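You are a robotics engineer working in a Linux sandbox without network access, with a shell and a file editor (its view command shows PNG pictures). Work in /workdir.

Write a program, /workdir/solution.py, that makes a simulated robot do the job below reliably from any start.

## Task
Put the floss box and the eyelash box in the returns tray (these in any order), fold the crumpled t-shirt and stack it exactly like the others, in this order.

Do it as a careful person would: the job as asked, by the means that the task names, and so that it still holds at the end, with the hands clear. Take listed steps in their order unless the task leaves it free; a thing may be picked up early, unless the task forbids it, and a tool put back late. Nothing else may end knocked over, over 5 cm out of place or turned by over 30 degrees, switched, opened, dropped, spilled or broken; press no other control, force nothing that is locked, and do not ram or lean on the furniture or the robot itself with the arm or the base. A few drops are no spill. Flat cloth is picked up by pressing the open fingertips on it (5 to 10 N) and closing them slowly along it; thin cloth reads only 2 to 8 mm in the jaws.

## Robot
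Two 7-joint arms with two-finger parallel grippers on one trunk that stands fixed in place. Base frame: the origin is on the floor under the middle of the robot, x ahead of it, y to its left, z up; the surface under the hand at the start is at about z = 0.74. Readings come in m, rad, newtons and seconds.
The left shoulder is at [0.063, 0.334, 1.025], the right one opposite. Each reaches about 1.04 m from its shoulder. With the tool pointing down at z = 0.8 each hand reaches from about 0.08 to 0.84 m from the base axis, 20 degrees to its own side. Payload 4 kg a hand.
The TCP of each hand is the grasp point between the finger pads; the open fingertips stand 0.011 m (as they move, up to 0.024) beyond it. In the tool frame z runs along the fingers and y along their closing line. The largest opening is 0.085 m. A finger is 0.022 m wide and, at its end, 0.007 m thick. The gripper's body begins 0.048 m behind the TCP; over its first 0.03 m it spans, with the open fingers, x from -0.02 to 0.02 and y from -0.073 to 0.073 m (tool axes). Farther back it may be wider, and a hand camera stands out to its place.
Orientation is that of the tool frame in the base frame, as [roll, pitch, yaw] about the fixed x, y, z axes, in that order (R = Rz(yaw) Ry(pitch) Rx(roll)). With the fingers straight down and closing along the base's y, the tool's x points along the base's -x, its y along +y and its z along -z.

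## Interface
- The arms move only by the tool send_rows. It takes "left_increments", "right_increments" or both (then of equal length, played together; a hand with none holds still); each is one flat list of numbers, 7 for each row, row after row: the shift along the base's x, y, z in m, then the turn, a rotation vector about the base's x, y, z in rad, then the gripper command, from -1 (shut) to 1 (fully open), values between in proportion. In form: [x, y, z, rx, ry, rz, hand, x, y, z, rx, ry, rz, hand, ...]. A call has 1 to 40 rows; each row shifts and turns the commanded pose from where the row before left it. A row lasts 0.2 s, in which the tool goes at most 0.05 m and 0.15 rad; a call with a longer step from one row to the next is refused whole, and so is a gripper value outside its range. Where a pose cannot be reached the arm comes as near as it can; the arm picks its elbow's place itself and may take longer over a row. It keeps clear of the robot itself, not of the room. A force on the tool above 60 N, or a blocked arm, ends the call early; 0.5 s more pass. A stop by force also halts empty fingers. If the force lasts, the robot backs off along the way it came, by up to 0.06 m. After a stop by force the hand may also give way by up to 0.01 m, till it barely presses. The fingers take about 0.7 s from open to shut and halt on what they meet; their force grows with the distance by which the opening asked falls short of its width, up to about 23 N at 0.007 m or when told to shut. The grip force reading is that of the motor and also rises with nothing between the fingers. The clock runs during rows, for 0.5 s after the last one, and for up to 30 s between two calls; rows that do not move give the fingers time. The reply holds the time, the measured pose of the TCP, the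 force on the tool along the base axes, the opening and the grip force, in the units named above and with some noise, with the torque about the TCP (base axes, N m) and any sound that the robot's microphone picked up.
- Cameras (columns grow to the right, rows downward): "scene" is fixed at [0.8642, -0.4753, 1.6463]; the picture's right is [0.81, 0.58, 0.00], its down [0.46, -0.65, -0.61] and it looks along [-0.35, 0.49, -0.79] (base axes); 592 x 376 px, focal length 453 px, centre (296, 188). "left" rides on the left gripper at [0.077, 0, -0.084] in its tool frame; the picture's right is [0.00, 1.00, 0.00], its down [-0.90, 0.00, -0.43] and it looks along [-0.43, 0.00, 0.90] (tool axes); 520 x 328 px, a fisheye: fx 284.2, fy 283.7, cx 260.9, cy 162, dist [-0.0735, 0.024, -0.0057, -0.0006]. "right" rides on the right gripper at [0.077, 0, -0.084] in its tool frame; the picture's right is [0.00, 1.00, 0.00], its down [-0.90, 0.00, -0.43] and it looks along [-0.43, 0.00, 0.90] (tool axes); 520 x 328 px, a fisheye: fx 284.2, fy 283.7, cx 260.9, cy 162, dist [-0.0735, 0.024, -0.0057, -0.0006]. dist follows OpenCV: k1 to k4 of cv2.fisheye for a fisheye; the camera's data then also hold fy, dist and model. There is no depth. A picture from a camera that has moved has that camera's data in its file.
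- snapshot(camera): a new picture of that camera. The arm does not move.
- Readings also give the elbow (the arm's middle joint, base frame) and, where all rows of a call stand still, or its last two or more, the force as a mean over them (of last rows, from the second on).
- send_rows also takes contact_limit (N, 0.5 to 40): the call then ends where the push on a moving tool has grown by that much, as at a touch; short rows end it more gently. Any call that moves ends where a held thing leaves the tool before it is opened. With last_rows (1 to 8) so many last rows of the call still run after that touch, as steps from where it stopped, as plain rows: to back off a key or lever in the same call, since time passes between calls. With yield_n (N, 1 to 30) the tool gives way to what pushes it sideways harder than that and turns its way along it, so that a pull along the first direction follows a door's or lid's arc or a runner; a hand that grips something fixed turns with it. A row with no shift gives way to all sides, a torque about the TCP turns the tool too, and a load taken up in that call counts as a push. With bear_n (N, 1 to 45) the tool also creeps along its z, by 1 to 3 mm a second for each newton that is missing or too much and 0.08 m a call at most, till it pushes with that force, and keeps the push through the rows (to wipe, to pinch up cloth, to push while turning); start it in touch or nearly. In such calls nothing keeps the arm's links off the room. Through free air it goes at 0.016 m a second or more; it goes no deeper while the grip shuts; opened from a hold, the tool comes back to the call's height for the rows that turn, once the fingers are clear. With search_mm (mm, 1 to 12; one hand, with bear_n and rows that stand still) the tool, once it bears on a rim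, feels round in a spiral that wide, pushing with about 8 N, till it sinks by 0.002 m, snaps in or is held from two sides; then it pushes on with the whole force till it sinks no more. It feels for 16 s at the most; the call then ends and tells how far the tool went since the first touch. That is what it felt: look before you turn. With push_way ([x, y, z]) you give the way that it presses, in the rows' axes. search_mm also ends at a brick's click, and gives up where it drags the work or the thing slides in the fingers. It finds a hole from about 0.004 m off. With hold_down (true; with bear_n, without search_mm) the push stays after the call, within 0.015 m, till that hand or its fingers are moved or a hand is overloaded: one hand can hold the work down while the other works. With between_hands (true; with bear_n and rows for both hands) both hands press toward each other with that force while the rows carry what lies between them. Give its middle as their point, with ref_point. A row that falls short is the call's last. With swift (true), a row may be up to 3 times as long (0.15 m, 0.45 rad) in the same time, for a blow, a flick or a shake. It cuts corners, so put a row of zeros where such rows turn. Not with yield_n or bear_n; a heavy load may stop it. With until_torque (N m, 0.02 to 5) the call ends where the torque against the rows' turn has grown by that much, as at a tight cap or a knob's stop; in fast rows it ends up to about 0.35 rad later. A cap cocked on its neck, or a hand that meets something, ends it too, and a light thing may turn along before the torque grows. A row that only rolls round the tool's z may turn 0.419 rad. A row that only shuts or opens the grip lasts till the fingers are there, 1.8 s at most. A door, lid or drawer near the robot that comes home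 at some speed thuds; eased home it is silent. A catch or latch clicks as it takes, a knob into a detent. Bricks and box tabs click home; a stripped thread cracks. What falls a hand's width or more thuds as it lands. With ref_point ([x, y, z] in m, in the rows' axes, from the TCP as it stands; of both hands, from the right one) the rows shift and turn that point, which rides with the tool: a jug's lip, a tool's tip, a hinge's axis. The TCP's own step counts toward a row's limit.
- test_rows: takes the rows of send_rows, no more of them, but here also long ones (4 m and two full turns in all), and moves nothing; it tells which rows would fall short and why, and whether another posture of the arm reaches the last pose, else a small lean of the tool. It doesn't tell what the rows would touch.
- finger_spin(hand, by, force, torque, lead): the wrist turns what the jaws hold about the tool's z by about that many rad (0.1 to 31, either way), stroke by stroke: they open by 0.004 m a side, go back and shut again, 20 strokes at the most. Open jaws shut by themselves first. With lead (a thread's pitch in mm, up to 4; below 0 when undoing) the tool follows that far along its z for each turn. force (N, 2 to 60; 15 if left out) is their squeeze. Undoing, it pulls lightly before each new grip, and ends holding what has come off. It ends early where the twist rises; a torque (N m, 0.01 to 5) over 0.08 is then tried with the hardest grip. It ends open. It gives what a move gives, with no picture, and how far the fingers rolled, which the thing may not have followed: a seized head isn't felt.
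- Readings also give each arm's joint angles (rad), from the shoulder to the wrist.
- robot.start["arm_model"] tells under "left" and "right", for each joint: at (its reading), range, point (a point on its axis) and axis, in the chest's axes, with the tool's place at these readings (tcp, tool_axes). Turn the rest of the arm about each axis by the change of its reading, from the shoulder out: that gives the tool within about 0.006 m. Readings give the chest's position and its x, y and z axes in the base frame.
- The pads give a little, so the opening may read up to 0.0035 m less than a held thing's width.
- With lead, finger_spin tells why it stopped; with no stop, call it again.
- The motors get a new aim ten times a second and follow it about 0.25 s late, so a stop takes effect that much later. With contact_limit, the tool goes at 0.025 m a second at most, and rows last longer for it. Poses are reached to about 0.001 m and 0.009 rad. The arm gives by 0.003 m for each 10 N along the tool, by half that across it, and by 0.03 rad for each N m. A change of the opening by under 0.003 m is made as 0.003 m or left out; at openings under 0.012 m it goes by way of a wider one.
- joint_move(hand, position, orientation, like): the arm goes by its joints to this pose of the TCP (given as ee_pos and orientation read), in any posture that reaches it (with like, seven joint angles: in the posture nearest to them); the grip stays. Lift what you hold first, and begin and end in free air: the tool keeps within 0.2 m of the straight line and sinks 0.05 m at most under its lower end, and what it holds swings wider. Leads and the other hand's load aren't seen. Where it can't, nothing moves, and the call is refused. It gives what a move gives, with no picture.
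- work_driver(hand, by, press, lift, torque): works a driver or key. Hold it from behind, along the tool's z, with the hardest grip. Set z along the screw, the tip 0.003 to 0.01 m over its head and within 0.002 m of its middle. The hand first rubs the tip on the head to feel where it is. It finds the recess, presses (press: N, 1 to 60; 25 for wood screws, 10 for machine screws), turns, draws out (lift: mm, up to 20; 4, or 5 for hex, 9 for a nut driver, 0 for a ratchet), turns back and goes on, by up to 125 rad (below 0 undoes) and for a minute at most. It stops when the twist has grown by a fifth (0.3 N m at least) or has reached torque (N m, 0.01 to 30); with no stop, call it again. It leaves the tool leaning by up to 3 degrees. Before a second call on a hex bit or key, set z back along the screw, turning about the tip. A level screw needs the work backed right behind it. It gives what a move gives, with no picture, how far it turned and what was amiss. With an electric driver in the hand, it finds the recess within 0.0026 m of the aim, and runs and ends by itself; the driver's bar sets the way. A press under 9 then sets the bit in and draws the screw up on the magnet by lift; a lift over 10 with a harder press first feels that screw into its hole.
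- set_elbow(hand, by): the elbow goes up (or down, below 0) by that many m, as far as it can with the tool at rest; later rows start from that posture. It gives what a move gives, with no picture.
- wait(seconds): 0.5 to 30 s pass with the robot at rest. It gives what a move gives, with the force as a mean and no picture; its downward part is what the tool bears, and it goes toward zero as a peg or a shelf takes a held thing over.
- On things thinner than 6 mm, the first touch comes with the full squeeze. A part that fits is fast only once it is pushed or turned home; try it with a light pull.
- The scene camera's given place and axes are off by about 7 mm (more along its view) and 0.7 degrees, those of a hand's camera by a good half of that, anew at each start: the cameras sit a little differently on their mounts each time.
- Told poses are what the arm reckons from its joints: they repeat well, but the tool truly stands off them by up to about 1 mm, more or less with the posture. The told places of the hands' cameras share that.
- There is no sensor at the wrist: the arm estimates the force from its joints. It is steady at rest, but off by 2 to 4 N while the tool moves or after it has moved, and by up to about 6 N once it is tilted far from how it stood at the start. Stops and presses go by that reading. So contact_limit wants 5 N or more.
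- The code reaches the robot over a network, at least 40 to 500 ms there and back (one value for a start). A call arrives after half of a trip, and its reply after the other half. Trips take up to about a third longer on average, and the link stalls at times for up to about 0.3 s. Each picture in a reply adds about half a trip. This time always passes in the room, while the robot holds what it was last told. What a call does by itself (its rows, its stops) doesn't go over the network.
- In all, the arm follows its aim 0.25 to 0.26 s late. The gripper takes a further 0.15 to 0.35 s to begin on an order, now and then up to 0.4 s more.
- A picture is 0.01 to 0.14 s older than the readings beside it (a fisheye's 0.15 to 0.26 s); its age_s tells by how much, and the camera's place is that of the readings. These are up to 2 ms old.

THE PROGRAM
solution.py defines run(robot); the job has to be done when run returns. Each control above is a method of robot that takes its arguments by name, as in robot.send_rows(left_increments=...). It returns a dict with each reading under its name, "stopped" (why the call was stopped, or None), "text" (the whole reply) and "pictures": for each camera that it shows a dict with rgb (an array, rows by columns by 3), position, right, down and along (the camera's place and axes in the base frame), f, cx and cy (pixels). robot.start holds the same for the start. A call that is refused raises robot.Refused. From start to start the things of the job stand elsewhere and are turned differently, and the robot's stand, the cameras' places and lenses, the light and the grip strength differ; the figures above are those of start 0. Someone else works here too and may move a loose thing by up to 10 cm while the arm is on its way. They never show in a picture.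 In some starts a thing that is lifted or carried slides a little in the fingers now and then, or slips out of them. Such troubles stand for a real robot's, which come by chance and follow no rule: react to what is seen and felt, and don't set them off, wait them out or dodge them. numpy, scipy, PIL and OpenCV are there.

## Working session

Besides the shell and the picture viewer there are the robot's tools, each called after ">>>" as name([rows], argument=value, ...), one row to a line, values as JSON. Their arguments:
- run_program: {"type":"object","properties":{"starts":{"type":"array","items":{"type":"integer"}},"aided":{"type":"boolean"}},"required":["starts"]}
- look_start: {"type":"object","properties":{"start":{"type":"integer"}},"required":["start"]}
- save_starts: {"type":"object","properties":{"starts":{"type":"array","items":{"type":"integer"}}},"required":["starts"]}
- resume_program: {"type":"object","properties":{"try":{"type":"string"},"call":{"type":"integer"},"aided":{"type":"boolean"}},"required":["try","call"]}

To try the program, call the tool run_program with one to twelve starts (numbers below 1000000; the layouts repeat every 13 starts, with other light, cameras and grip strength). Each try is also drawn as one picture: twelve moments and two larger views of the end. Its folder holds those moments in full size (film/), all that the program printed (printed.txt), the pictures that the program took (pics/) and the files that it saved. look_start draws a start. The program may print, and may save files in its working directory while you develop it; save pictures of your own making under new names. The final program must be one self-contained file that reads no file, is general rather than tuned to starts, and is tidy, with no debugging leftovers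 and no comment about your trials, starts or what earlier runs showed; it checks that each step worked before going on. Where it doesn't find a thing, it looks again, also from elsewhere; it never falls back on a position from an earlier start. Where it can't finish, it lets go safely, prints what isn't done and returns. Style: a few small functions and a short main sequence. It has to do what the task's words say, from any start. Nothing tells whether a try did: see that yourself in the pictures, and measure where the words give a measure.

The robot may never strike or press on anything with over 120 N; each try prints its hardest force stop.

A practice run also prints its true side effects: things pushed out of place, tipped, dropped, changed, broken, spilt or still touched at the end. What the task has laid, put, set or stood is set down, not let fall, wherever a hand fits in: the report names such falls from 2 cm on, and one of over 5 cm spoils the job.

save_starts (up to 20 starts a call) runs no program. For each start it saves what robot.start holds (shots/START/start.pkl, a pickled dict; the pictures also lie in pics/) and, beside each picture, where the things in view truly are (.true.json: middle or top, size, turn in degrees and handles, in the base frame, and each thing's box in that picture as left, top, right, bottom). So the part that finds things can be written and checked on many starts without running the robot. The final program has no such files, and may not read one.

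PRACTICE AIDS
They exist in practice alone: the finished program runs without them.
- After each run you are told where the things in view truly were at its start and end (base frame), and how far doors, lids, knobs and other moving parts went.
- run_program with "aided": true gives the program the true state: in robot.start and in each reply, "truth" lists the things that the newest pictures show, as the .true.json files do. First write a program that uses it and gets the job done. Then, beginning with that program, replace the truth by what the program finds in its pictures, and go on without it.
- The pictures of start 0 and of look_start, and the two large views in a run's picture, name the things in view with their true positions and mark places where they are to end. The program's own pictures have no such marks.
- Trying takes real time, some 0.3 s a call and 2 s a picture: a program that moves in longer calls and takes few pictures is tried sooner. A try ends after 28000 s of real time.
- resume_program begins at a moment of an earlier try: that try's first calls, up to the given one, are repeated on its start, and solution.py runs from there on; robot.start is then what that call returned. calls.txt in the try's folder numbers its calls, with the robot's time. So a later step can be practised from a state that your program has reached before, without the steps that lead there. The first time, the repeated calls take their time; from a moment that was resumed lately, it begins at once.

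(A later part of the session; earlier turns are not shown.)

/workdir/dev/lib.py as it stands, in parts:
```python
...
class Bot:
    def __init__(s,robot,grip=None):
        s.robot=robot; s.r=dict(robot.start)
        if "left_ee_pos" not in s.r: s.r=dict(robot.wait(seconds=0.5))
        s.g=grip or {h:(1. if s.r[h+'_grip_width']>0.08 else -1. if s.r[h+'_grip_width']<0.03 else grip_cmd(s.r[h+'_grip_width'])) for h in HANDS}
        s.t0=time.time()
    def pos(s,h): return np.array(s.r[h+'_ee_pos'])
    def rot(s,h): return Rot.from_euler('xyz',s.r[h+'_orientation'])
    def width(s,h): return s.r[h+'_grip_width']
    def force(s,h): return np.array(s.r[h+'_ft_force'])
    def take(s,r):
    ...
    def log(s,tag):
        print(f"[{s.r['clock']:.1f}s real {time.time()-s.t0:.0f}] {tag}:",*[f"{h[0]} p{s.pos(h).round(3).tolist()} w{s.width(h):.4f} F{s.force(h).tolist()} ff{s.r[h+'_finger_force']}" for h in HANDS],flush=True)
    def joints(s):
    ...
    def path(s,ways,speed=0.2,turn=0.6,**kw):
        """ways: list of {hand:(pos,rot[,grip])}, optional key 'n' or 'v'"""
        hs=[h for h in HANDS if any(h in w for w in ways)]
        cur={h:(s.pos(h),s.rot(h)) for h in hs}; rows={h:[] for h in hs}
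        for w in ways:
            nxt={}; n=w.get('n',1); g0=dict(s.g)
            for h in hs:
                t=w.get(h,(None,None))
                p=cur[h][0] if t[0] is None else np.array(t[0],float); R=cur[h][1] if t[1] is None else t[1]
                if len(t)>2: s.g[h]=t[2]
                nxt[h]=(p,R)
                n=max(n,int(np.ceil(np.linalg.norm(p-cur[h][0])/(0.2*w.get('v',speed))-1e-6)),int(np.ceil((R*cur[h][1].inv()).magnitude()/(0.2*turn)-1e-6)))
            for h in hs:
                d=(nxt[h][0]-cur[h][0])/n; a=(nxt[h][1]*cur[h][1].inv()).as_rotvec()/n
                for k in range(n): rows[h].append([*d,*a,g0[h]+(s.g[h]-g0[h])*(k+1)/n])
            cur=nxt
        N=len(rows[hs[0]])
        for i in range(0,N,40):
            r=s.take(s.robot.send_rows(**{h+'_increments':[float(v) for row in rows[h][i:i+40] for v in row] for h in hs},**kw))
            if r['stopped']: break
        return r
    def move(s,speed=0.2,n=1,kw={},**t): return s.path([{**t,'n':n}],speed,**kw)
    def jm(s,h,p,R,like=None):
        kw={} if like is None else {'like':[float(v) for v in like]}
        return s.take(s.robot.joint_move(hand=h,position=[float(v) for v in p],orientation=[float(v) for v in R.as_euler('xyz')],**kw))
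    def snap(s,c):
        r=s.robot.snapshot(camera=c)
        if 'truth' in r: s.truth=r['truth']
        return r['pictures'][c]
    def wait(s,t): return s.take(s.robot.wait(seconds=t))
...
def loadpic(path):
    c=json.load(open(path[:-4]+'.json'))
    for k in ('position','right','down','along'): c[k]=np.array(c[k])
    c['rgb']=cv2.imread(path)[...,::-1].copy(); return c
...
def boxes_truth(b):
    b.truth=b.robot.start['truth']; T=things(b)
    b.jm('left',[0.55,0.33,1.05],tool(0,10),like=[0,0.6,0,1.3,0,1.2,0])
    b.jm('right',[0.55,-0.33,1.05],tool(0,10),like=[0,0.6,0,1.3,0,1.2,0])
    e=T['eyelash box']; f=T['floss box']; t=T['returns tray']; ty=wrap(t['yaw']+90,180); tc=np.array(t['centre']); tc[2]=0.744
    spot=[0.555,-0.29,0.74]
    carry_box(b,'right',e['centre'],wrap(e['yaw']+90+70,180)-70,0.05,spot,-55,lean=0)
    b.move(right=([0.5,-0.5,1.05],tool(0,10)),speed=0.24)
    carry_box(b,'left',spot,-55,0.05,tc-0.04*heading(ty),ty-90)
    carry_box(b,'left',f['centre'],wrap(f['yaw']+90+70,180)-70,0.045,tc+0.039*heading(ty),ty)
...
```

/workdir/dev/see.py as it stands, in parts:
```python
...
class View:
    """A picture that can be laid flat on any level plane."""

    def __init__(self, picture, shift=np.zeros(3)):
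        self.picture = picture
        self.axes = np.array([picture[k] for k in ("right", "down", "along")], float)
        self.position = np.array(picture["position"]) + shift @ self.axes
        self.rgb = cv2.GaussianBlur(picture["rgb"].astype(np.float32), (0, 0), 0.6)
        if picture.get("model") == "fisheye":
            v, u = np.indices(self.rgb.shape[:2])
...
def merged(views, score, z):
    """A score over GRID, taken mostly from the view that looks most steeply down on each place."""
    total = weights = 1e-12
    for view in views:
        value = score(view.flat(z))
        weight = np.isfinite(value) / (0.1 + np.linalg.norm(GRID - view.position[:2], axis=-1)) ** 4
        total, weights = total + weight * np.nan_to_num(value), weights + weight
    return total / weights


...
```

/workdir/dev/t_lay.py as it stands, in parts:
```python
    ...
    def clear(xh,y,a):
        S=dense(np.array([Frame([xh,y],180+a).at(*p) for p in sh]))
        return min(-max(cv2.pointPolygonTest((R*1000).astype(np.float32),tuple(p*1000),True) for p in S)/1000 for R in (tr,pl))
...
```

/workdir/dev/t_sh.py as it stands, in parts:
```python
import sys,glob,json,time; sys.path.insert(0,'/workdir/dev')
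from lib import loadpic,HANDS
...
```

View /workdir/tmp/z.png

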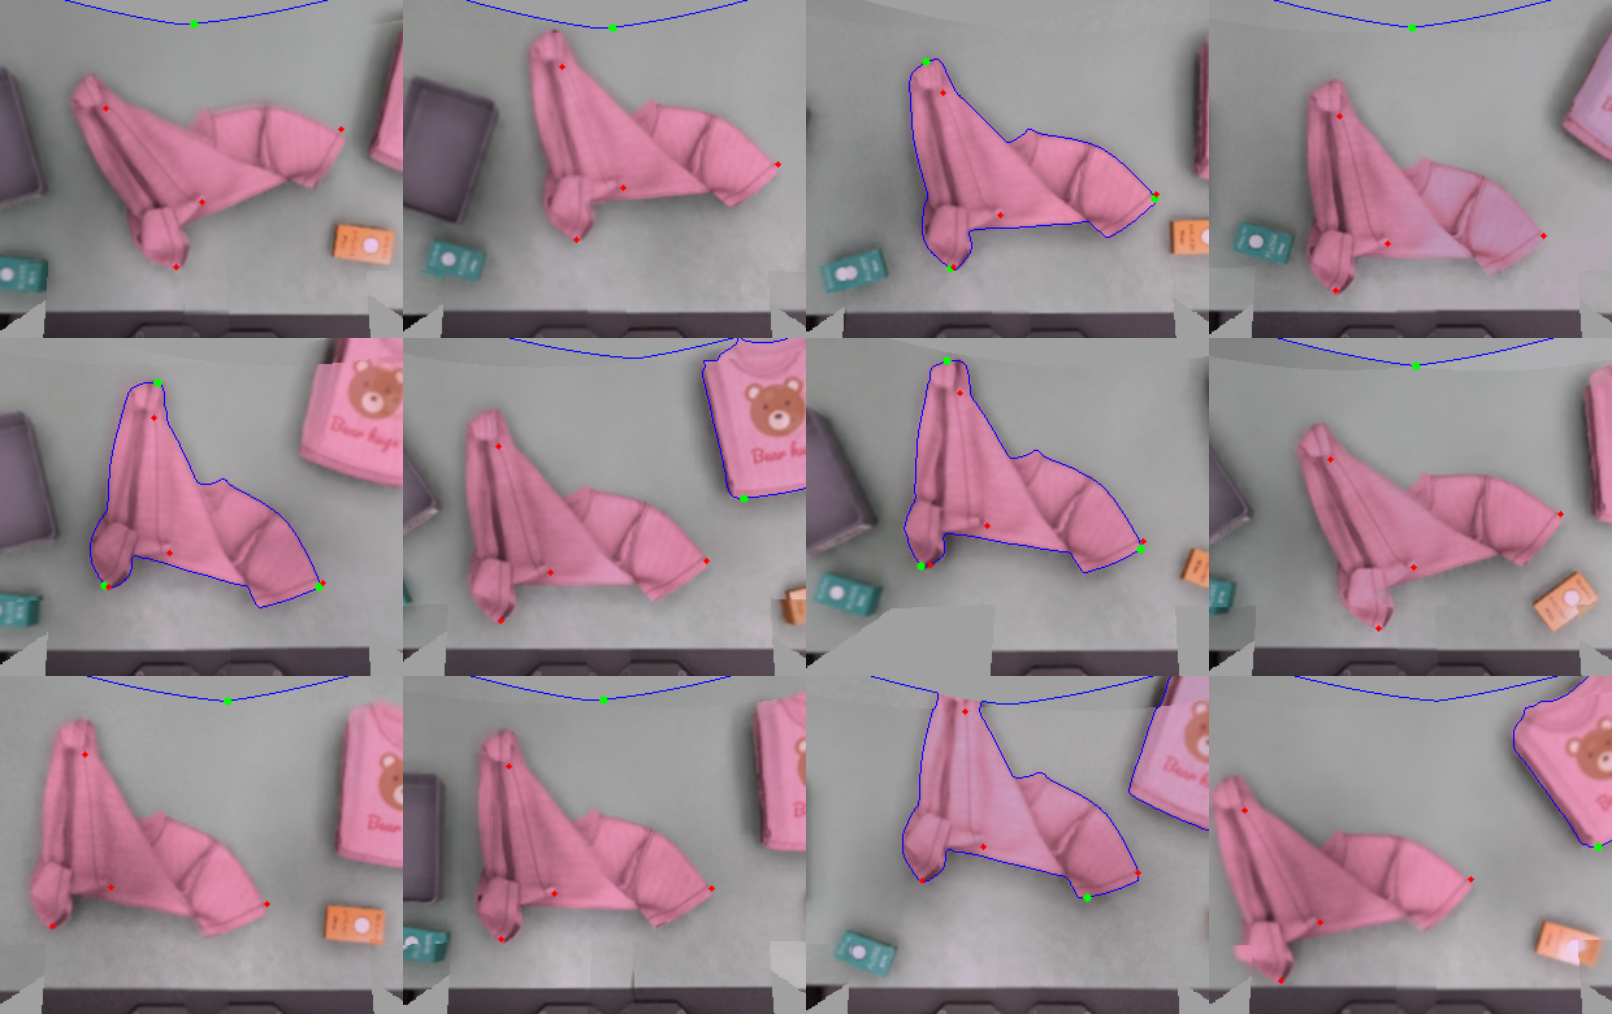

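```bash
cd /workdir; cat > dev/prog.py <<'E'
"""Put two boxes in the returns tray, then fold the crumpled t-shirt and stack it on the pile.

The shirt is spread face down, its sides are folded in and its hem is folded up to the
shoulders; it is then turned over onto the pile. Lengths are in m and angles in degrees.
"""
from collections import namedtuple
from itertools import combinations

import cv2
import numpy as np
from scipy.spatial.transform import Rotation

SIDE = {"left": 1, "right": -1}
OTHER = {"left": "right", "right": "left"}
TABLE = 0.74
OPEN = 0.085
UP = np.array([0.0, 0.0, 1.0])

RES = 0.002
ORIGIN = np.array([0.40, -0.70])
GRID = ORIGIN + RES * np.stack(np.mgrid[:360, :700], -1)

# Half the outline of the spread shirt: along it from the hem, and across from its middle.
HALF_SHIRT = np.array([(0, 0.16), (-0.26, 0.16), (-0.235, 0.205), (-0.335, 0.255), (-0.40, 0.135), (-0.445, 0.055)])
HALF_WIDTH, LENGTH = HALF_SHIRT[0, 1], -HALF_SHIRT[-1, 0]

P = dict(sweep=(0.05, 0.7445), sleeve_depth=0.30, slack=0.015, slack2=0.033, roll=25, land=0.085, stop=None)

Pose = namedtuple("Pose", "position turn opening")
Block = namedtuple("Block", "name colour size")


class Trouble(Exception):
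    """A step did not work."""


def note(*words):
    pass


# ---------------------------------------------------------------- geometry

def heading(yaw):
    return np.array([np.cos(np.radians(yaw)), np.sin(np.radians(yaw))])


def bearing(vector):
    return np.degrees(np.arctan2(vector[1], vector[0]))


def wrap(angle, period=360.0):
    return (angle + period / 2) % period - period / 2


def distance(a, b):
    return np.linalg.norm(np.subtract(a, b), axis=-1)


def share(value, low, high):
    return np.clip((value - low) / (high - low), 0, 1)


class Frame:
    """A place on the table with a heading; s runs along the heading and t to its left."""

    def __init__(self, origin, yaw, size=None):
        self.origin, self.yaw, self.size = np.array(origin[:2], float), yaw, size
        self.axes = np.array([heading(yaw), heading(yaw + 90)])

    def at(self, s, t, *z):
        return np.append(self.origin + np.array([s, t]) @ self.axes, z)

    def local(self, points):
        return (np.asarray(points)[..., :2] - self.origin) @ self.axes.T

    def gap(self, points):
        """How far points lie outside the frame's rectangle."""
        return (abs(self.local(points)) - np.array(self.size[:2]) / 2).max(-1)


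def rectangle(points):
    """The smallest rectangle round the points, heading along its long side, away from the robot."""
    centre, size, angle = cv2.minAreaRect((points * 1000).astype(np.float32))
    yaw = angle if size[0] >= size[1] else angle + 90
    return Frame(np.array(centre) / 1000, wrap(yaw, 180), np.sort(size)[::-1] / 1000 + RES)


def area(outline):
    return cv2.contourArea(outline.astype(np.float32))


def turned(turn, axis, angle):
    return Rotation.from_rotvec(np.radians(angle) * np.asarray(axis)) * turn


def between(first, second, part):
    return Rotation.from_rotvec(part * (second * first.inv()).as_rotvec()) * first


def tool(yaw, lean=0.0, toward=None):
    """Fingers down with the camera toward yaw, then leant so that they point toward a heading."""
    upright = Rotation.from_euler("xz", [180, yaw], degrees=True)
    return turned(upright, [*heading((yaw if toward is None else toward) - 90), 0], lean)


def tips_at(point, turn, opening=0.0):
    """The pose that has the fingertips round a point, with their lowest corner at its height."""
    axes = turn.as_matrix()
    beyond = np.sqrt(0.057 ** 2 - (opening / 2 - 0.0055) ** 2) - 0.0325
    rise = 0.011 * abs(axes[2, 0]) + (opening / 2 + 0.007) * abs(axes[2, 1])
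    return Pose(np.asarray(point) - beyond * axes[:, 2] + rise * UP, turn, opening)


def shifted(pose, by):
    return pose._replace(position=pose.position + by)


def in_reach(hand, pose):
    wrist = pose.position - 0.31 * pose.turn.as_matrix()[:, 2]
    return distance(wrist, [0.063, SIDE[hand] * 0.334, 1.025]) < 0.712


# ---------------------------------------------------------------- arms

class Arms:
    """Moves the hands through poses; a step is a dict from hand to Pose."""

    def __init__(self, robot):
        self.robot, self.state = robot, dict(robot.start)
        self.opening = {hand: OPEN for hand in SIDE}

    def pose(self, hand):
        turn = Rotation.from_euler("xyz", self.state[hand + "_orientation"])
        return Pose(np.array(self.state[hand + "_ee_pos"]), turn, self.opening[hand])

    def width(self, hand):
        return self.state[hand + "_grip_width"]

    def rows(self, steps, speed):
        now = {hand: self.pose(hand) for step in steps for hand in step}
        rows = {hand: [] for hand in now}
        for step in steps:
            goal = {**now, **step}
            shifts = {hand: goal[hand].position - now[hand].position for hand in now}
            turns = {hand: (goal[hand].turn * now[hand].turn.inv()).as_rotvec() for hand in now}
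            count = 1 + int(max(max(np.linalg.norm(shifts[hand]) / (0.2 * speed), np.linalg.norm(turns[hand]) / 0.145) for hand in now))
            for hand in now:
                for opening in np.linspace(now[hand].opening, goal[hand].opening, count + 1)[1:]:
                    rows[hand].append([*shifts[hand] / count, *turns[hand] / count, np.clip(2 * opening / OPEN - 1, -1, 1)])
            now = goal
        return {hand + "_increments": np.array(rows[hand]) for hand in now}, now

    def send(self, rows, **options):
        reply = self.robot.send_rows(**{key: np.ravel(part).tolist() for key, part in rows.items()}, **options)
        self.state.update(reply)
        return reply["stopped"]

    def go(self, *steps, speed=0.24, **options):
        """Goes through the steps; returns whether a contact limit ended the move."""
        rows, goal = self.rows(steps, speed)
        self.opening.update({hand: pose.opening for hand, pose in goal.items()})
        for first in range(0, max(map(len, rows.values())), 40):
            stopped = self.send({key: part[first:first + 40] for key, part in rows.items()}, **options)
            if stopped and "contact_limit" in options:
                return True
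            if stopped:
                raise Trouble(f"a move was stopped: {stopped}")
        if any(distance(self.pose(hand).position, pose.position) > 0.015 for hand, pose in goal.items()):
            raise Trouble("a hand did not reach its place")
        return False

    def can_go(self, *steps):
        rows = self.rows(steps, 0.24)[0]
        reply = self.robot.test_rows(**{key: part[:40].ravel().tolist() for key, part in rows.items()})
        note("test", reply)
        return True

    def grip(self, hands, opening):
        self.opening.update({hand: opening for hand in hands})
        self.send({hand + "_increments": [0] * 6 + [2 * opening / OPEN - 1] for hand in hands})

    def shift(self, hands, by, **options):
        return self.go({hand: shifted(self.pose(hand), by) for hand in hands}, **options)

    def unfold(self):
        """Brings both arms into the posture that reaches over the table."""
        for hand in SIDE:
            pose = resting(hand)
            self.state.update(self.robot.joint_move(
                hand=hand, position=pose.position.tolist(), orientation=pose.turn.as_euler("xyz").tolist(),
                like=[0, 0.6, 0, 1.3, 0, 1.2, 0]))


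def looking(spot, height=1.1):
    """The pose that has a hand's camera look straight down on a spot."""
    return Pose(np.array([spot[0] - 0.034, spot[1], height]), tool(0, 25), OPEN)


def resting(hand):
    return looking([0.654, SIDE[hand] * 0.33])


# ---------------------------------------------------------------- seeing

class View:
    """A picture that can be laid flat on any level plane."""

    def __init__(self, picture, mount=np.zeros(3)):
        self.picture = picture
        self.axes = np.array([picture[key] for key in ("right", "down", "along")], float)
        self.position = np.array(picture["position"]) + mount @ self.axes
        self.colours = cv2.GaussianBlur(picture["rgb"].astype(np.float32), (0, 0), 0.6)
        if picture.get("model") == "fisheye":
            v, u = np.indices(self.colours.shape[:2])
            u, v = abs(u - picture["cx"]), v - picture["cy"]
            fingers = (u > 82) & (v > np.maximum(36, 0.9 * u - 105))
            self.colours[fingers | (np.hypot(u, v) > 270)] = np.nan
        seen = self.flat(TABLE)[GRID[..., 0] > 0.52]
        seen = seen[np.isfinite(seen[:, 0])]
        green = seen @ [-1, 2, -1]
        table = np.median(seen[green >= np.percentile(green, 70)], 0)
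        self.dazzled = table.min() > 245
        self.colours = np.dstack([self.colours / table, share(self.colours[..., 1], 250, 240)]).astype(np.float32)

    def flat(self, z):
        """Over GRID at height z: red, green and blue as shares of the table's, and 1 where not burnt out."""
        rays = (np.dstack([GRID, np.full(GRID.shape[:2], z)]) - self.position) @ self.axes.T
        off = np.hypot(rays[..., 0], rays[..., 1]) + 1e-9
        angle = np.minimum(np.arctan2(off, rays[..., 2]), 1.4)
        lens = self.picture
        fisheye = lens.get("model") == "fisheye"
        radius = angle * np.polyval([*lens["dist"][::-1], 1], angle ** 2) if fisheye else np.tan(angle)
        pixels = rays[..., :2] * (lens["f"] * radius / off)[..., None] + [lens["cx"], lens["cy"]]
        return cv2.remap(self.colours, pixels.astype(np.float32), None, cv2.INTER_LINEAR, borderValue=(np.nan,) * 4)


def mount_error(pictures):
    """How far a hand's camera sits off its told place, from where it sees the open fingertips."""
    light = np.max([cv2.GaussianBlur(p["rgb"].max(2).astype(np.float32), (0, 0), 0.8) for p in pictures], 0)
    marks = []
    for window in (light[185:262, 135:205], light[185:262, 315:385][:, ::-1]):
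        dark = window < np.percentile(window, [3, 70]) @ [0.7, 0.3]
        marks += [np.argmax(dark.sum(1) > 2), 70 - np.argmax(dark.sum(0)[::-1] > 2)]
    left_top, left_in, right_top, right_in = marks
    error = np.array([right_in - left_in + 1, 50 - left_top - right_top, 64 - left_in - right_in]) * [0.00027, 0.0003, 0.0005]
    return error if abs(error).max() < 0.011 and abs(left_top - right_top) < 6 else np.zeros(3)


class Eyes:
    """Takes views with the hands' cameras."""

    def __init__(self, arms):
        self.arms = arms
        taken = {hand: [arms.robot.start["pictures"][hand]] for hand in SIDE}
        for x, y in ((0.654, 0.33), (0.77, 0.33), (0.72, 0.14)):
            self.aim({hand: (x, side * y) for hand, side in SIDE.items()})
            for hand in SIDE:
                taken[hand].append(self.picture(hand))
        self.mount = {hand: mount_error(taken[hand]) for hand in SIDE}
        views = {hand: [View(picture, self.mount[hand]) for picture in taken[hand]] for hand in SIDE}
        self.good = [hand for hand in SIDE if not all(view.dazzled for view in views[hand][1:])] or list(SIDE)
        self.first = [view for hand in self.good for view in views[hand]]

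    def aim(self, spots, height=1.1):
        step = {hand: looking(spot, height) for hand, spot in spots.items()}
        self.arms.go(step, step)

    def picture(self, hand):
        return self.arms.robot.snapshot(camera=hand)["pictures"][hand]

    def view(self, hand):
        return View(self.picture(hand), self.mount[hand])

    def from_above(self, spot, height=1.1):
        """One view from over a spot, or from as near to it as a working camera gets."""
        hand = max(self.good, key=lambda hand: SIDE[hand] * spot[1])
        x, y = spot
        if SIDE[hand] * y < 0:
            x, y = min(x, 0.68), np.clip(y, -0.18, 0.18)
        away = SIDE[OTHER[hand]] * max(0.33, 0.3 - SIDE[hand] * y)
        self.aim({hand: (np.clip(x, 0.56, 0.8), y), OTHER[hand]: (0.654, away)}, height)
        return self.view(hand)

    def from_both_sides(self, x, y):
        if len(self.good) < 2:
            return [self.from_above((x, y + side * 0.12)) for side in SIDE.values()]
        self.aim({hand: (x, y + side * 0.14) for hand, side in SIDE.items()})
        return [self.view(hand) for hand in SIDE]


def pinkness(c):
    return c[..., 3] * ((c[..., 0] + c[..., 2]) / 2 - c[..., 1]) / np.sqrt(c[..., :3].mean(-1) + 0.05)


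def cloth(c):
    """About 1 on the shirts and 0 on the table."""
    pink = pinkness(c)
    return pink / np.percentile(np.append(pink[pink > 0.17], 0.3), 60)


def teal(c):
    return share((c[..., 1] - c[..., 0]) / (c[..., 1] + 0.1), 0.05, 0.2)


def orange(c):
    return share((np.minimum(c[..., 0] - 0.1, c[..., 1]) - c[..., 2]) / (c[..., 1] + 0.1), 0.05, 0.22)


def grey(c):
    return share(pinkness(c), 0.03, 0.08) * share(pinkness(c), 0.22, 0.17) * share(c[..., 1], 1.05, 0.95)


def glare(c):
    """A glossy lid that the light has turned white."""
    tint = np.hypot(c[..., 0] - c[..., 1], c[..., 2] - c[..., 1]) / (c[..., 1] + 0.1)
    return share(tint, 0.05, 0.11) * share(c[..., 1], 0.95, 1.05) * share(pinkness(c), 0.25, 0.2)


FLOSS = Block("floss box", teal, (0.08, 0.045, 0.024))
EYELASH = Block("eyelash box", orange, (0.085, 0.05, 0.02))
TRAY = Block("returns tray", grey, (0.19, 0.13, 0.04))


def fit_block(view, block, near=None):
    """How well the block's outline fits at its best place in a view (up to 1), and that place."""
    def evidence(z):
        c = view.flat(z)
        return block.colour(c) if near is None or block is TRAY else np.maximum(block.colour(c), glare(c))

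    seen = np.nan_to_num(np.minimum(evidence(TABLE + 0.004), evidence(TABLE + block.size[2])), nan=0.5)
    if near is not None:
        seen[distance(GRID, near) > 0.12 + block.size[0] / 2] = 0
    half = int(0.7 * block.size[0] / RES) + 5
    cells = RES * np.stack(np.mgrid[-half:half + 1, -half:half + 1], -1)

    def fit_at(yaw):
        gap = Frame((0, 0), yaw, block.size).gap(cells)
        inside = share(gap, RES / 2, -RES / 2) * (gap > -0.016)
        outside = share(gap, -RES / 2, RES / 2) * (gap < 0.008)
        fit = cv2.filter2D(seen.astype(np.float32), -1, inside / inside.sum() - outside / outside.sum())
        return fit.max(), yaw, np.unravel_index(fit.argmax(), fit.shape)

    rough = max(map(fit_at, range(0, 180, 10)))[1]
    fit, yaw, cell = max(map(fit_at, range(rough - 6, rough + 7)))
    note("fit", block.name, round(fit, 2), GRID[cell].round(3), wrap(yaw, 180))
    return fit, Frame(GRID[cell], wrap(yaw, 180), block.size)


def find_block(eyes, block, near=None):
    """Looks for a block round the place where it was last, and then all over the table."""
    spots = [] if near is None else [(near + by, near) for by in ((-0.06, 0), (-0.1, 0.12), (-0.1, -0.12), (0.08, 0))]
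    spots += [((x, y), None) for x in (0.56, 0.78) for y in (0.35, 0.1, -0.1, -0.35)]
    for spot, close in spots:
        fit, place = fit_block(eyes.from_above(spot), block, close)
        if fit > 0.55:
            return place
    raise Trouble(f"the {block.name} is not to be seen")


def first_sight(eyes, block):
    fit, place = max((fit_block(view, block) for view in eyes.first), key=lambda found: found[0])
    return place if fit > 0.55 else find_block(eyes, block)


def merged(views, score, z):
    """A score over GRID, taken mostly from the view that looks most steeply down on each place."""
    total, weights = 0, 1e-9
    for view in views:
        value = score(view.flat(z))
        weight = np.isfinite(value) / (0.1 + distance(GRID, view.position[:2])) ** 4
        total, weights = total + weight * np.nan_to_num(value), weights + weight
    return total / weights


def outlines(mask):
    """The outlines of a mask's larger patches, as points on the table, the largest first."""
    kernel = np.ones((3, 3), np.uint8)
    mask = cv2.morphologyEx(cv2.morphologyEx(mask.astype(np.uint8), cv2.MORPH_CLOSE, kernel), cv2.MORPH_OPEN, kernel)
    found = [ORIGIN + RES * c[:, 0, ::-1] for c in cv2.findContours(mask, cv2.RETR_EXTERNAL, cv2.CHAIN_APPROX_NONE)[0]]
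    return sorted((outline for outline in found if area(outline) > 0.015), key=area, reverse=True)


def table_edge(views):
    """The x of the table's near edge."""
    light = merged(views, lambda c: c[..., 1], TABLE)[:90, abs(GRID[0, :, 1]) < 0.25]
    return GRID[np.argmax(np.median(light, 1) > 0.7), 0, 0]


def find_pile(eyes, near=None):
    """The top of the pile, heading toward its collar; its size is length, width and height."""
    if near is None:
        found = outlines(merged(eyes.first, cloth, TABLE + 0.05) > 0.55)
        near = rectangle(max(found, key=lambda o: area(o) / np.prod(rectangle(o).size))).origin if found else (0.8, -0.3)
    for by in ((0, 0), (-0.04, 0.05), (0, -0.08)):
        spot = np.add(near, by)
        beside, above = eyes.from_above(spot * (1, 0.5) - (0.04, 0)), eyes.from_above(spot)
        middle = distance(GRID, near) < 0.09
        heights = np.arange(TABLE + 0.01, TABLE + 0.14, 0.003)
        top = min(heights, key=lambda z: np.nanmean(abs(cloth(above.flat(z)) - cloth(beside.flat(z)))[middle]))
        for outline in outlines(cloth(above.flat(top - 0.004)) > 0.55):
            pile = rectangle(outline)
            if distance(pile.origin, near) < 0.13 and area(outline) > 0.85 * np.prod(pile.size):
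                along = pile.local(outline)[:, 0]
                ends = [np.median(end * along[end * along > 0.35 * pile.size[0]]) for end in (1, -1)]
                note("pile", pile.origin.round(3), round(pile.yaw, 1), pile.size.round(3), round(top, 3), np.round(ends, 3))
                return Frame(pile.origin, pile.yaw + 180 * (ends[0] > ends[1]), (*pile.size, top + 0.003 - TABLE))
    raise Trouble("the pile is not to be seen")


class Table:
    """What stands on the table, and the lane between tray and pile in which the shirt is folded."""

    def __init__(self, eyes):
        self.eyes = eyes
        self.edge = table_edge([view for view in eyes.first if view.axes[2, 2] < -0.97])
        self.tray = find_block(eyes, TRAY, first_sight(eyes, TRAY).origin)
        self.pile = find_pile(eyes)
        half = np.vstack([np.linspace(a, b, 10) for a, b in zip(HALF_SHIRT, HALF_SHIRT[1:])])
        shirt = np.vstack([half, half * (1, -1)])
        lanes = [(self.edge + LENGTH - 0.025, y) for y in np.arange(-0.15, 0.15, 0.005)]
        self.hem, self.middle = max(lanes, key=lambda lane: min(self.room(shirt + lane), 0.045) - 0.2 * abs(lane[1]))
        note("table", self.edge, self.hem, self.middle)

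    def room(self, points):
        return min(self.tray.gap(points).min(), self.pile.gap(points).min())

    def shirt(self, z=TABLE + 0.006):
        """The outline of the loose shirt."""
        for x, by in ((0.69, 0), (0.62, 0.05), (0.76, -0.05)):
            self.views = self.eyes.from_both_sides(x, self.middle + by)
            found = outlines((merged(self.views, cloth, z) > 0.55) & (self.pile.gap(GRID) > 0.008))
            if found:
                note("outline", self.views, found[0])
                return found[0]
        raise Trouble("the shirt is not to be seen")


# ---------------------------------------------------------------- the boxes

def box_grasp(place, box, lean):
    return tips_at([*place.origin, TABLE + 0.003], tool(wrap(place.yaw + 50, 180) - 50, lean), box.size[1])


def pick_box(arms, eyes, box, place):
    """Grips a box with the left hand, or with the right where only that reaches; returns the hand or None."""
    hand, lean = ("left", 20) if in_reach("left", shifted(box_grasp(place, box, 20), 0.08 * UP)) else ("right", 0)
    for _ in range(3):
        grasp = box_grasp(place, box, lean)._replace(opening=OPEN)
        hover = {hand: shifted(grasp, 0.08 * UP), OTHER[hand]: resting(OTHER[hand])}
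        if not in_reach(hand, hover[hand]):
            return None
        arms.go({hand: shifted(grasp, 0.18 * UP), OTHER[hand]: resting(OTHER[hand])}, hover, hover)
        if hand not in eyes.good:
            break
        fit, now = fit_block(eyes.view(hand), box, place.origin)
        if fit < 0.4:
            return None
        still = distance(now.origin, place.origin) < 0.015 and abs(wrap(now.yaw - place.yaw, 180)) < 10
        place = now
        if still:
            break
    else:
        return None
    grasp = box_grasp(place, box, lean)._replace(opening=box.size[1] + 0.026)
    arms.go({hand: shifted(grasp, 0.03 * UP)})
    if not arms.go({hand: grasp}, contact_limit=10):
        arms.grip([hand], 0)
        if abs(arms.width(hand) - box.size[1]) < 0.006:
            return hand
    arms.grip([hand], OPEN)
    arms.shift([hand], 0.1 * UP)


def set_box(arms, hand, box, place, floor):
    """Carries the held box low over the table and sets it down on a floor."""
    lean = np.degrees(np.arccos(-arms.pose(hand).turn.as_matrix()[2, 2].clip(-1, 1)))
    down = tips_at([*place.origin, floor + 0.003], tool(place.yaw, lean), box.size[1])._replace(opening=0)
    arms.go({hand: shifted(arms.pose(hand), 0.053 * UP)}, {hand: shifted(down, (TABLE + 0.053 - floor) * UP)})
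    arms.go({hand: down}, contact_limit=10)
    if arms.pose(hand).position[2] > down.position[2] + 0.015:
        raise Trouble(f"something is in the way under the {box.name}")
    arms.grip([hand], box.size[1] + 0.01)
    arms.shift([hand], 0.15 * UP)


def hand_over_place(table):
    """A free place near the edge that both hands reach."""
    shirt = max(outlines((merged(table.eyes.first, cloth, TABLE) > 0.55) & (table.pile.gap(GRID) > 0.05)), key=area)
    spots = [np.array([table.edge + x, y]) for x in (0.065, 0.09) for y in np.arange(-0.3, -0.1, 0.01)]
    room = lambda spot: min(distance(shirt, spot).min(), table.room(spot), 0.075) + 0.05 * spot[1]
    return Frame(max((spot for spot in spots if cv2.pointPolygonTest(shirt.astype(np.float32), tuple(spot), False) < 0), key=room), -55)


def return_box(arms, table, box, along, yaw):
    """Puts a box in the tray, so far along it and so turned."""
    place = first_sight(table.eyes, box)
    for _ in range(8):
        if table.tray.gap(place.origin) < -0.02:
            return
        try:
            hand = pick_box(arms, table.eyes, box, place)
            if hand == "left":
                place = Frame(table.tray.at(along, 0), table.tray.yaw + yaw)
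                set_box(arms, hand, box, place, TABLE + 0.004)
            elif hand:
                place = hand_over_place(table)
                set_box(arms, hand, box, place, TABLE)
        except Trouble as trouble:
            note("trouble", trouble)
            let_go(arms)
        place = find_block(table.eyes, box, place.origin)
    raise Trouble(f"the {box.name} did not get into the tray")


def let_go(arms):
    """Lowers whatever the hands hold onto what lies below, opens them and lifts them clear."""
    for hand in SIDE:
        pose = arms.pose(hand)
        if pose.opening == 0 and arms.width(hand) > 0.0008:
            arms.shift([hand], min(0, TABLE + 0.03 - pose.position[2]) * UP, contact_limit=8)
        arms.grip([hand], min(OPEN, arms.width(hand) + 0.025))
        arms.shift([hand], max(0, 0.95 - arms.pose(hand).position[2]) * UP)


# ---------------------------------------------------------------- the shirt

def pinch(arms, grasps, opening, z=TABLE - 0.0005):
    """Presses the open fingertips on the cloth and shuts them; grasps go from hand to (spot, turn)."""
    down = {hand: tips_at([*spot, z], turn, opening) for hand, (spot, turn) in grasps.items()}
    arms.go({hand: shifted(pose, 0.06 * UP) for hand, pose in down.items()})
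    arms.go(down, down, speed=0.1)
    arms.grip(grasps, 0)
    check_hold(arms, grasps)


def check_hold(arms, hands):
    note("hold", {hand: (arms.width(hand), arms.state[hand + "_ft_force"], arms.state[hand + "_finger_force"]) for hand in hands})
    if min(arms.width(hand) for hand in hands) < 0.0008:
        raise Trouble("the cloth is not in the fingers")


def release(arms, hands, opening, away=(0, 0)):
    arms.grip(hands, opening)
    arms.shift(hands, [*away, 0.07])


def abreast(table, x, z, half_span, lean):
    return {hand: tips_at([x, table.middle + side * half_span, z], tool(0, lean)) for hand, side in SIDE.items()}


def hang_by_tips(arms, table, outline):
    """Lifts a crumpled shirt by its two nearest tips and lays it out toward the robot."""
    hull = cv2.convexHull(outline.astype(np.float32))[:, 0].astype(float)
    tips = max(combinations(hull, 3), key=lambda three: distance(three, np.roll(three, 1, 0)).sum())
    tips = sorted(sorted(tips, key=lambda tip: tip[0])[:2], key=lambda tip: -tip[1])
    ahead = bearing(tips[0] - tips[1]) - 98
    grasps = {}
    for hand, tip in zip(SIDE, tips):
        inward = bearing(outline[distance(outline, tip) < 0.05].mean(0) - tip)
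        grasps[hand] = (tip + 0.012 * heading(inward), tool(ahead + np.clip(wrap(inward - ahead), -55, 55)))
    note("tips", tips, ahead, {hand: (g[0].round(3), g[1].as_euler("xyz", True).round()) for hand, g in grasps.items()})
    pinch(arms, grasps, 0.06, TABLE)
    half_span = min(distance(*tips) / 2, 0.17)
    arms.go(abreast(table, 0.66, 0.93, half_span, 0), abreast(table, 0.73, 1.14, half_span, 35), speed=0.2)
    arms.go(abreast(table, 0.73, 1.14, 0.22, 35), contact_limit=8)
    check_hold(arms, SIDE)
    half_span = distance(*(arms.pose(hand).position for hand in SIDE)) / 2
    way = ((0.31, 1.04, 35), (0.29, 1.0, 35), (0.04, 0.765, 10), (0.03, 0.748, 10))
    arms.go(*(abreast(table, table.edge + x, z, half_span, lean) for x, z, lean in way), speed=0.2)
    release(arms, SIDE, 0.035)


def far_end(outline):
    """The frame at the middle of the shirt's far end with its width as size, and its two corners."""
    corners = [outline[np.argmax(outline @ heading(side * 40))] for side in SIDE.values()]
    rough = Frame(np.mean(corners, 0), bearing(corners[0] - corners[1]) - 90)
    body = rectangle(outline[rough.local(outline)[:, 0] > -0.15])
    end = Frame(body.origin, rough.yaw + wrap(body.yaw - rough.yaw, 90))
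    s, t = end.local(outline).T
    sides = [np.median(t[(abs(s) < 0.06) & (side * t > 0)]) for side in SIDE.values()]
    return Frame(end.at(np.median(s[(s > 0) & (abs(t) < 0.06)]), np.mean(sides)), end.yaw, sides[0] - sides[1]), corners


def hang_by_hem(arms, table, corners):
    """Lifts the shirt by its hem, lets it down past the table's edge and draws it flat onto the table."""
    spots = [corner - (0.012, side * 0.01) for corner, side in zip(corners, SIDE.values())]
    pinch(arms, {hand: (spot, tool(0, 25)) for hand, spot in zip(SIDE, spots)}, 0.035)
    half_span, edge = HALF_WIDTH - 0.013, table.edge
    arms.go(*(abreast(table, x, z, half_span, 25) for x, z in ((edge + 0.17, 1.0), (edge + 0.03, 1.17), (edge - 0.05, 1.17))))
    check_hold(arms, SIDE)
    way = ((edge - 0.05, 0.98, 25), (edge + 0.17, 0.80, 25), (table.hem - 0.023, 0.77, 35), (table.hem - 0.013, 0.745, 35))
    arms.go(*(abreast(table, x, z, half_span, lean) for x, z, lean in way), speed=0.2)
    release(arms, SIDE, 0.03)


def reach_out(outline, shirt, side, depth):
    """How far the cloth reaches to one side at that depth from the hem."""
    s, t = shirt.local(outline).T
    return np.max(side * t[abs(s + depth) < 0.004], initial=0)


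def spread_shirt(arms, table):
    """Gets the shirt's body to lie flat with its hem away from the robot; returns its outline."""
    for _ in range(8):
        outline = table.shirt()
        shirt, corners = far_end(outline)
        length = -shirt.local(outline)[:, 0].min()
        hem_out = abs(shirt.size - 2 * HALF_WIDTH) < 0.03 and abs(distance(*corners) - 2 * HALF_WIDTH) < 0.04
        note("spread", shirt.origin.round(3), round(shirt.yaw, 1), round(shirt.size, 3), round(length, 3), round(area(outline), 4), hem_out)
        if hem_out and length > LENGTH - 0.035:
            return outline
        if hem_out:
            hang_by_hem(arms, table, corners)
        else:
            hang_by_tips(arms, table, outline)
    raise Trouble("the shirt does not lie flat")


def sweep_sleeve(arms, table, shirt, hand):
    """Brushes a tucked sleeve outward while the other hand holds the shirt down."""
    side, (opening, z) = SIDE[hand], P["sweep"]
    pin = tips_at(shirt.at(-0.33, -side * 0.06, TABLE), tool(shirt.yaw, 15, shirt.yaw + side * 90), 0.06)
    pin = tips_at(shirt.at(-0.33, -side * 0.06, TABLE - 0.0005), tool(shirt.yaw + side * 80, 20), 0.06)
    turn = tool(shirt.yaw + side * 61)
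    way = [shirt.at(*point) for point in np.linspace((-0.335, side * 0.13), (-0.28, side * 0.255), 12)]
    way = [spot for spot in way if table.room(spot) > 0.02 + opening / 2]
    first, last = (tips_at([*spot, z], turn, opening) for spot in (way[0], way[-1]))
    arms.go({hand: shifted(first, 0.06 * UP), OTHER[hand]: shifted(pin, 0.06 * UP)})
    arms.go({hand: first, OTHER[hand]: pin}, speed=0.1)
    note("pin", arms.state[OTHER[hand] + "_ft_force"], arms.state[hand + "_ft_force"])
    arms.go({hand: last}, {hand: shifted(last, 0.05 * UP)}, speed=0.08)
    arms.shift(SIDE, 0.06 * UP)


def open_sleeves(arms, table, outline):
    for _ in range(2 if P["sweep"] else 0):
        shirt = far_end(outline)[0]
        reach = {hand: [round(reach_out(outline, shirt, side, d), 3) for d in (0.25, 0.29, 0.33, 0.37)] for hand, side in SIDE.items()}
        note("sleeves", shirt.origin.round(3), round(shirt.yaw, 1), reach)
        tucked = [hand for hand in SIDE if reach[hand][1] < 0.22 or reach[hand][2] < 0.235]
        if not tucked:
            break
        for hand in tucked:
            sweep_sleeve(arms, table, shirt, hand)
        outline = table.shirt()
    return outline


def fold_side(arms, outline, shirt, hand, line):
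    """Folds the side of that hand in along a line; the other hand reaches across for the sleeve."""
    side, yaw = SIDE[hand], shirt.yaw
    holds = {hand: (0.022, tool(yaw - side * 10, 38), tool(yaw - side * 12, 42)),
             OTHER[hand]: (P["sleeve_depth"], tool(yaw + side * 10, 42), turned(tool(yaw, 25), [*heading(yaw), 0], side * P["roll"]))}
    grasps, over, down = {}, {}, {}
    for holder, (depth, first, last) in holds.items():
        start = reach_out(outline, shirt, side, depth) - 0.008
        end = 2 * line - start + P["slack"]
        grasps[holder] = (shirt.at(-depth, side * start), first)
        over[holder] = tips_at(shirt.at(-depth, side * (start + end) / 2, TABLE + 0.005 + 0.6 * (start - end) / 2), between(first, last, 0.5))
        down[holder] = tips_at(shirt.at(-depth, side * end, TABLE + 0.012), last)
        note("fold", holder, round(start, 3), round(end, 3))
    arms.go({hand: Pose(shirt.at(-0.12, side * 0.2, 0.92), holds[hand][1], 0.03), OTHER[hand]: Pose(shirt.at(-0.36, 0, 0.92), holds[OTHER[hand]][1], 0.03)})
    pinch(arms, grasps, 0.03)
    arms.can_go(over, down)
    arms.go(over, down, speed=0.15)
    check_hold(arms, SIDE)
    release(arms, SIDE, 0.02, shirt.axes[1] * -side * 0.025)
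    arms.go({hand: Pose(shirt.at(-0.17, side * 0.2, 0.95), arms.pose(hand).turn, 0.02)})


def fold_sides(arms, table, outline):
    width = table.pile.size[1]
    fold_side(arms, outline, far_end(outline)[0], "left", width / 2)
    outline = table.shirt()
    end = far_end(outline)[0]
    shirt = Frame(end.at(0, HALF_WIDTH - end.size / 2), end.yaw)
    edges = [reach_out(outline, shirt, 1, depth) for depth in (0.03, 0.1, 0.17, 0.24, 0.31, 0.38)]
    note("first side", shirt.origin.round(3), round(shirt.yaw, 1), np.round(edges, 3))
    fold_side(arms, outline, shirt, "right", np.clip(width - np.median(edges), 0.085, 0.1))
    outline = table.shirt(TABLE + 0.01)
    strip = rectangle(outline)
    note("strip", strip.origin.round(3), round(strip.yaw, 1), strip.size.round(3), [np.round([reach_out(outline, strip, side, d) for d in np.linspace(-0.19, 0.16, 6)], 3) for side in (1, -1)])
    return outline


def fold_hem_up(arms, table, outline):
    strip = rectangle(outline)
    end = far_end(outline)[0]
    depth = 2 * (strip.size[0] - table.pile.size[0]) - 0.014 - P["slack2"]
    half_span = end.size / 2 - 0.025
    turns = {hand: (tool(end.yaw - side * 35, 43), tool(end.yaw - side * 25, 55)) for hand, side in SIDE.items()}
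    pinch(arms, {hand: (end.at(-0.014, side * half_span), turns[hand][0]) for hand, side in SIDE.items()}, 0.045, TABLE - 0.001)
    steps = []
    for part in np.linspace(0, 1, 9)[1:]:
        s = -0.014 - (depth - 0.014) * (1 - np.cos(np.pi * part)) / 2
        z = TABLE + 0.032 * part + 0.12 * np.sin(np.pi * part)
        steps.append({hand: tips_at(end.at(s, side * half_span, z), between(*turns[hand], part)) for hand, side in SIDE.items()})
    arms.go(*steps, speed=0.2)
    check_hold(arms, SIDE)
    release(arms, SIDE, 0.03, end.axes[0] * -0.03)
    outline = table.shirt(TABLE + 0.018)
    packet = rectangle(outline)
    note("packet", packet.origin.round(3), round(packet.yaw, 1), packet.size.round(3), round(area(outline) / np.prod(packet.size), 3))
    return packet


def stack(arms, table, packet):
    """Takes the folded shirt by its fold and lays it on the pile face up, collar first."""
    pile = table.pile = find_pile(table.eyes, table.pile.origin)
    hand = "left" if pile.origin[1] > 0 else "right"
    top, turn = TABLE + pile.size[2], tool(packet.yaw + 90, 22)
    fold = packet.size[0] / 2
    arms.go({hand: Pose(packet.at(0, 0, 0.98), turn, 0.06), OTHER[hand]: looking((0.654, packet.origin[1] - SIDE[hand] * 0.35))})
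    pinch(arms, {hand: (packet.at(fold - 0.008, 0), turn)}, 0.06, TABLE - 0.001)
    arms.go({hand: tips_at(packet.at(fold - 0.06, 0, 0.88), turn)}, {hand: tips_at(packet.at(fold - 0.08, 0, top + 0.25), turn)}, speed=0.15)
    check_hold(arms, [hand])

    def over_pile(s, z, lean):
        return {hand: tips_at(pile.at(s, 0, top + z), turned(turned(tool(90, 22), [0, -1, 0], lean), UP, pile.yaw))}

    arms.go(over_pile(0.13, 0.27, 60), speed=0.2)
    arms.go(over_pile(0.14, 0.2, 65), over_pile(0.03, 0.11, 70), over_pile(-P["land"], 0.012, 75), speed=0.12)
    check_hold(arms, [hand])
    held = arms.pose(hand)
    arms.go({hand: shifted(held, 0.008 * UP)._replace(opening=0.02)})
    arms.grip([hand], 0.024)
    arms.shift([hand], [*(pile.axes[0] * -0.07), 0.0], speed=0.1)
    arms.shift([hand], [*(pile.axes[0] * -0.02), 0.1])
    view = table.eyes.from_above(pile.origin)
    outline = outlines(cloth(view.flat(top + 0.02)) > 0.55)[0]
    note("outline", [view], outline, top + 0.02)
    note("stacked", pile.local(outline).min(0).round(3), pile.local(outline).max(0).round(3))


def run(robot):
    arms = Arms(robot)
    try:
        arms.unfold()
        table = Table(Eyes(arms))
        return_box(arms, table, EYELASH, -0.04, -90)
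        return_box(arms, table, FLOSS, 0.039, 0)
        outline = open_sleeves(arms, table, spread_shirt(arms, table))
        stack(arms, table, fold_hem_up(arms, table, fold_sides(arms, table, outline)))
    except (Trouble, robot.Refused) as trouble:
        print("Not done:", trouble)
        let_go(arms)
E
cat > dev/harness.py <<'E'
"""dev wrapper: logs notes, replies and truth to log.txt, saves top views"""
import os,re,time,json,traceback,numpy as np,cv2
def start_no(): return int(re.search(r'start(\d+)',os.getcwd()).group(1))
class Spy:
    def __init__(s,robot,prog):
        s.r=robot; s.prog=prog; s.start=robot.start; s.Refused=robot.Refused; s.clock=0; s.n=0; s.f=open('log.txt','w'); s.truth={}; s.k=0; s.t0=time.time()
        prog.note=s.note
    def w(s,*a): print(f'[{s.n} {s.clock:.0f}s]',*a,file=s.f,flush=True)
    def note(s,*a):
        if a[0]=='outline':
            p=s.prog; z=a[3] if len(a)>3 else 0.748
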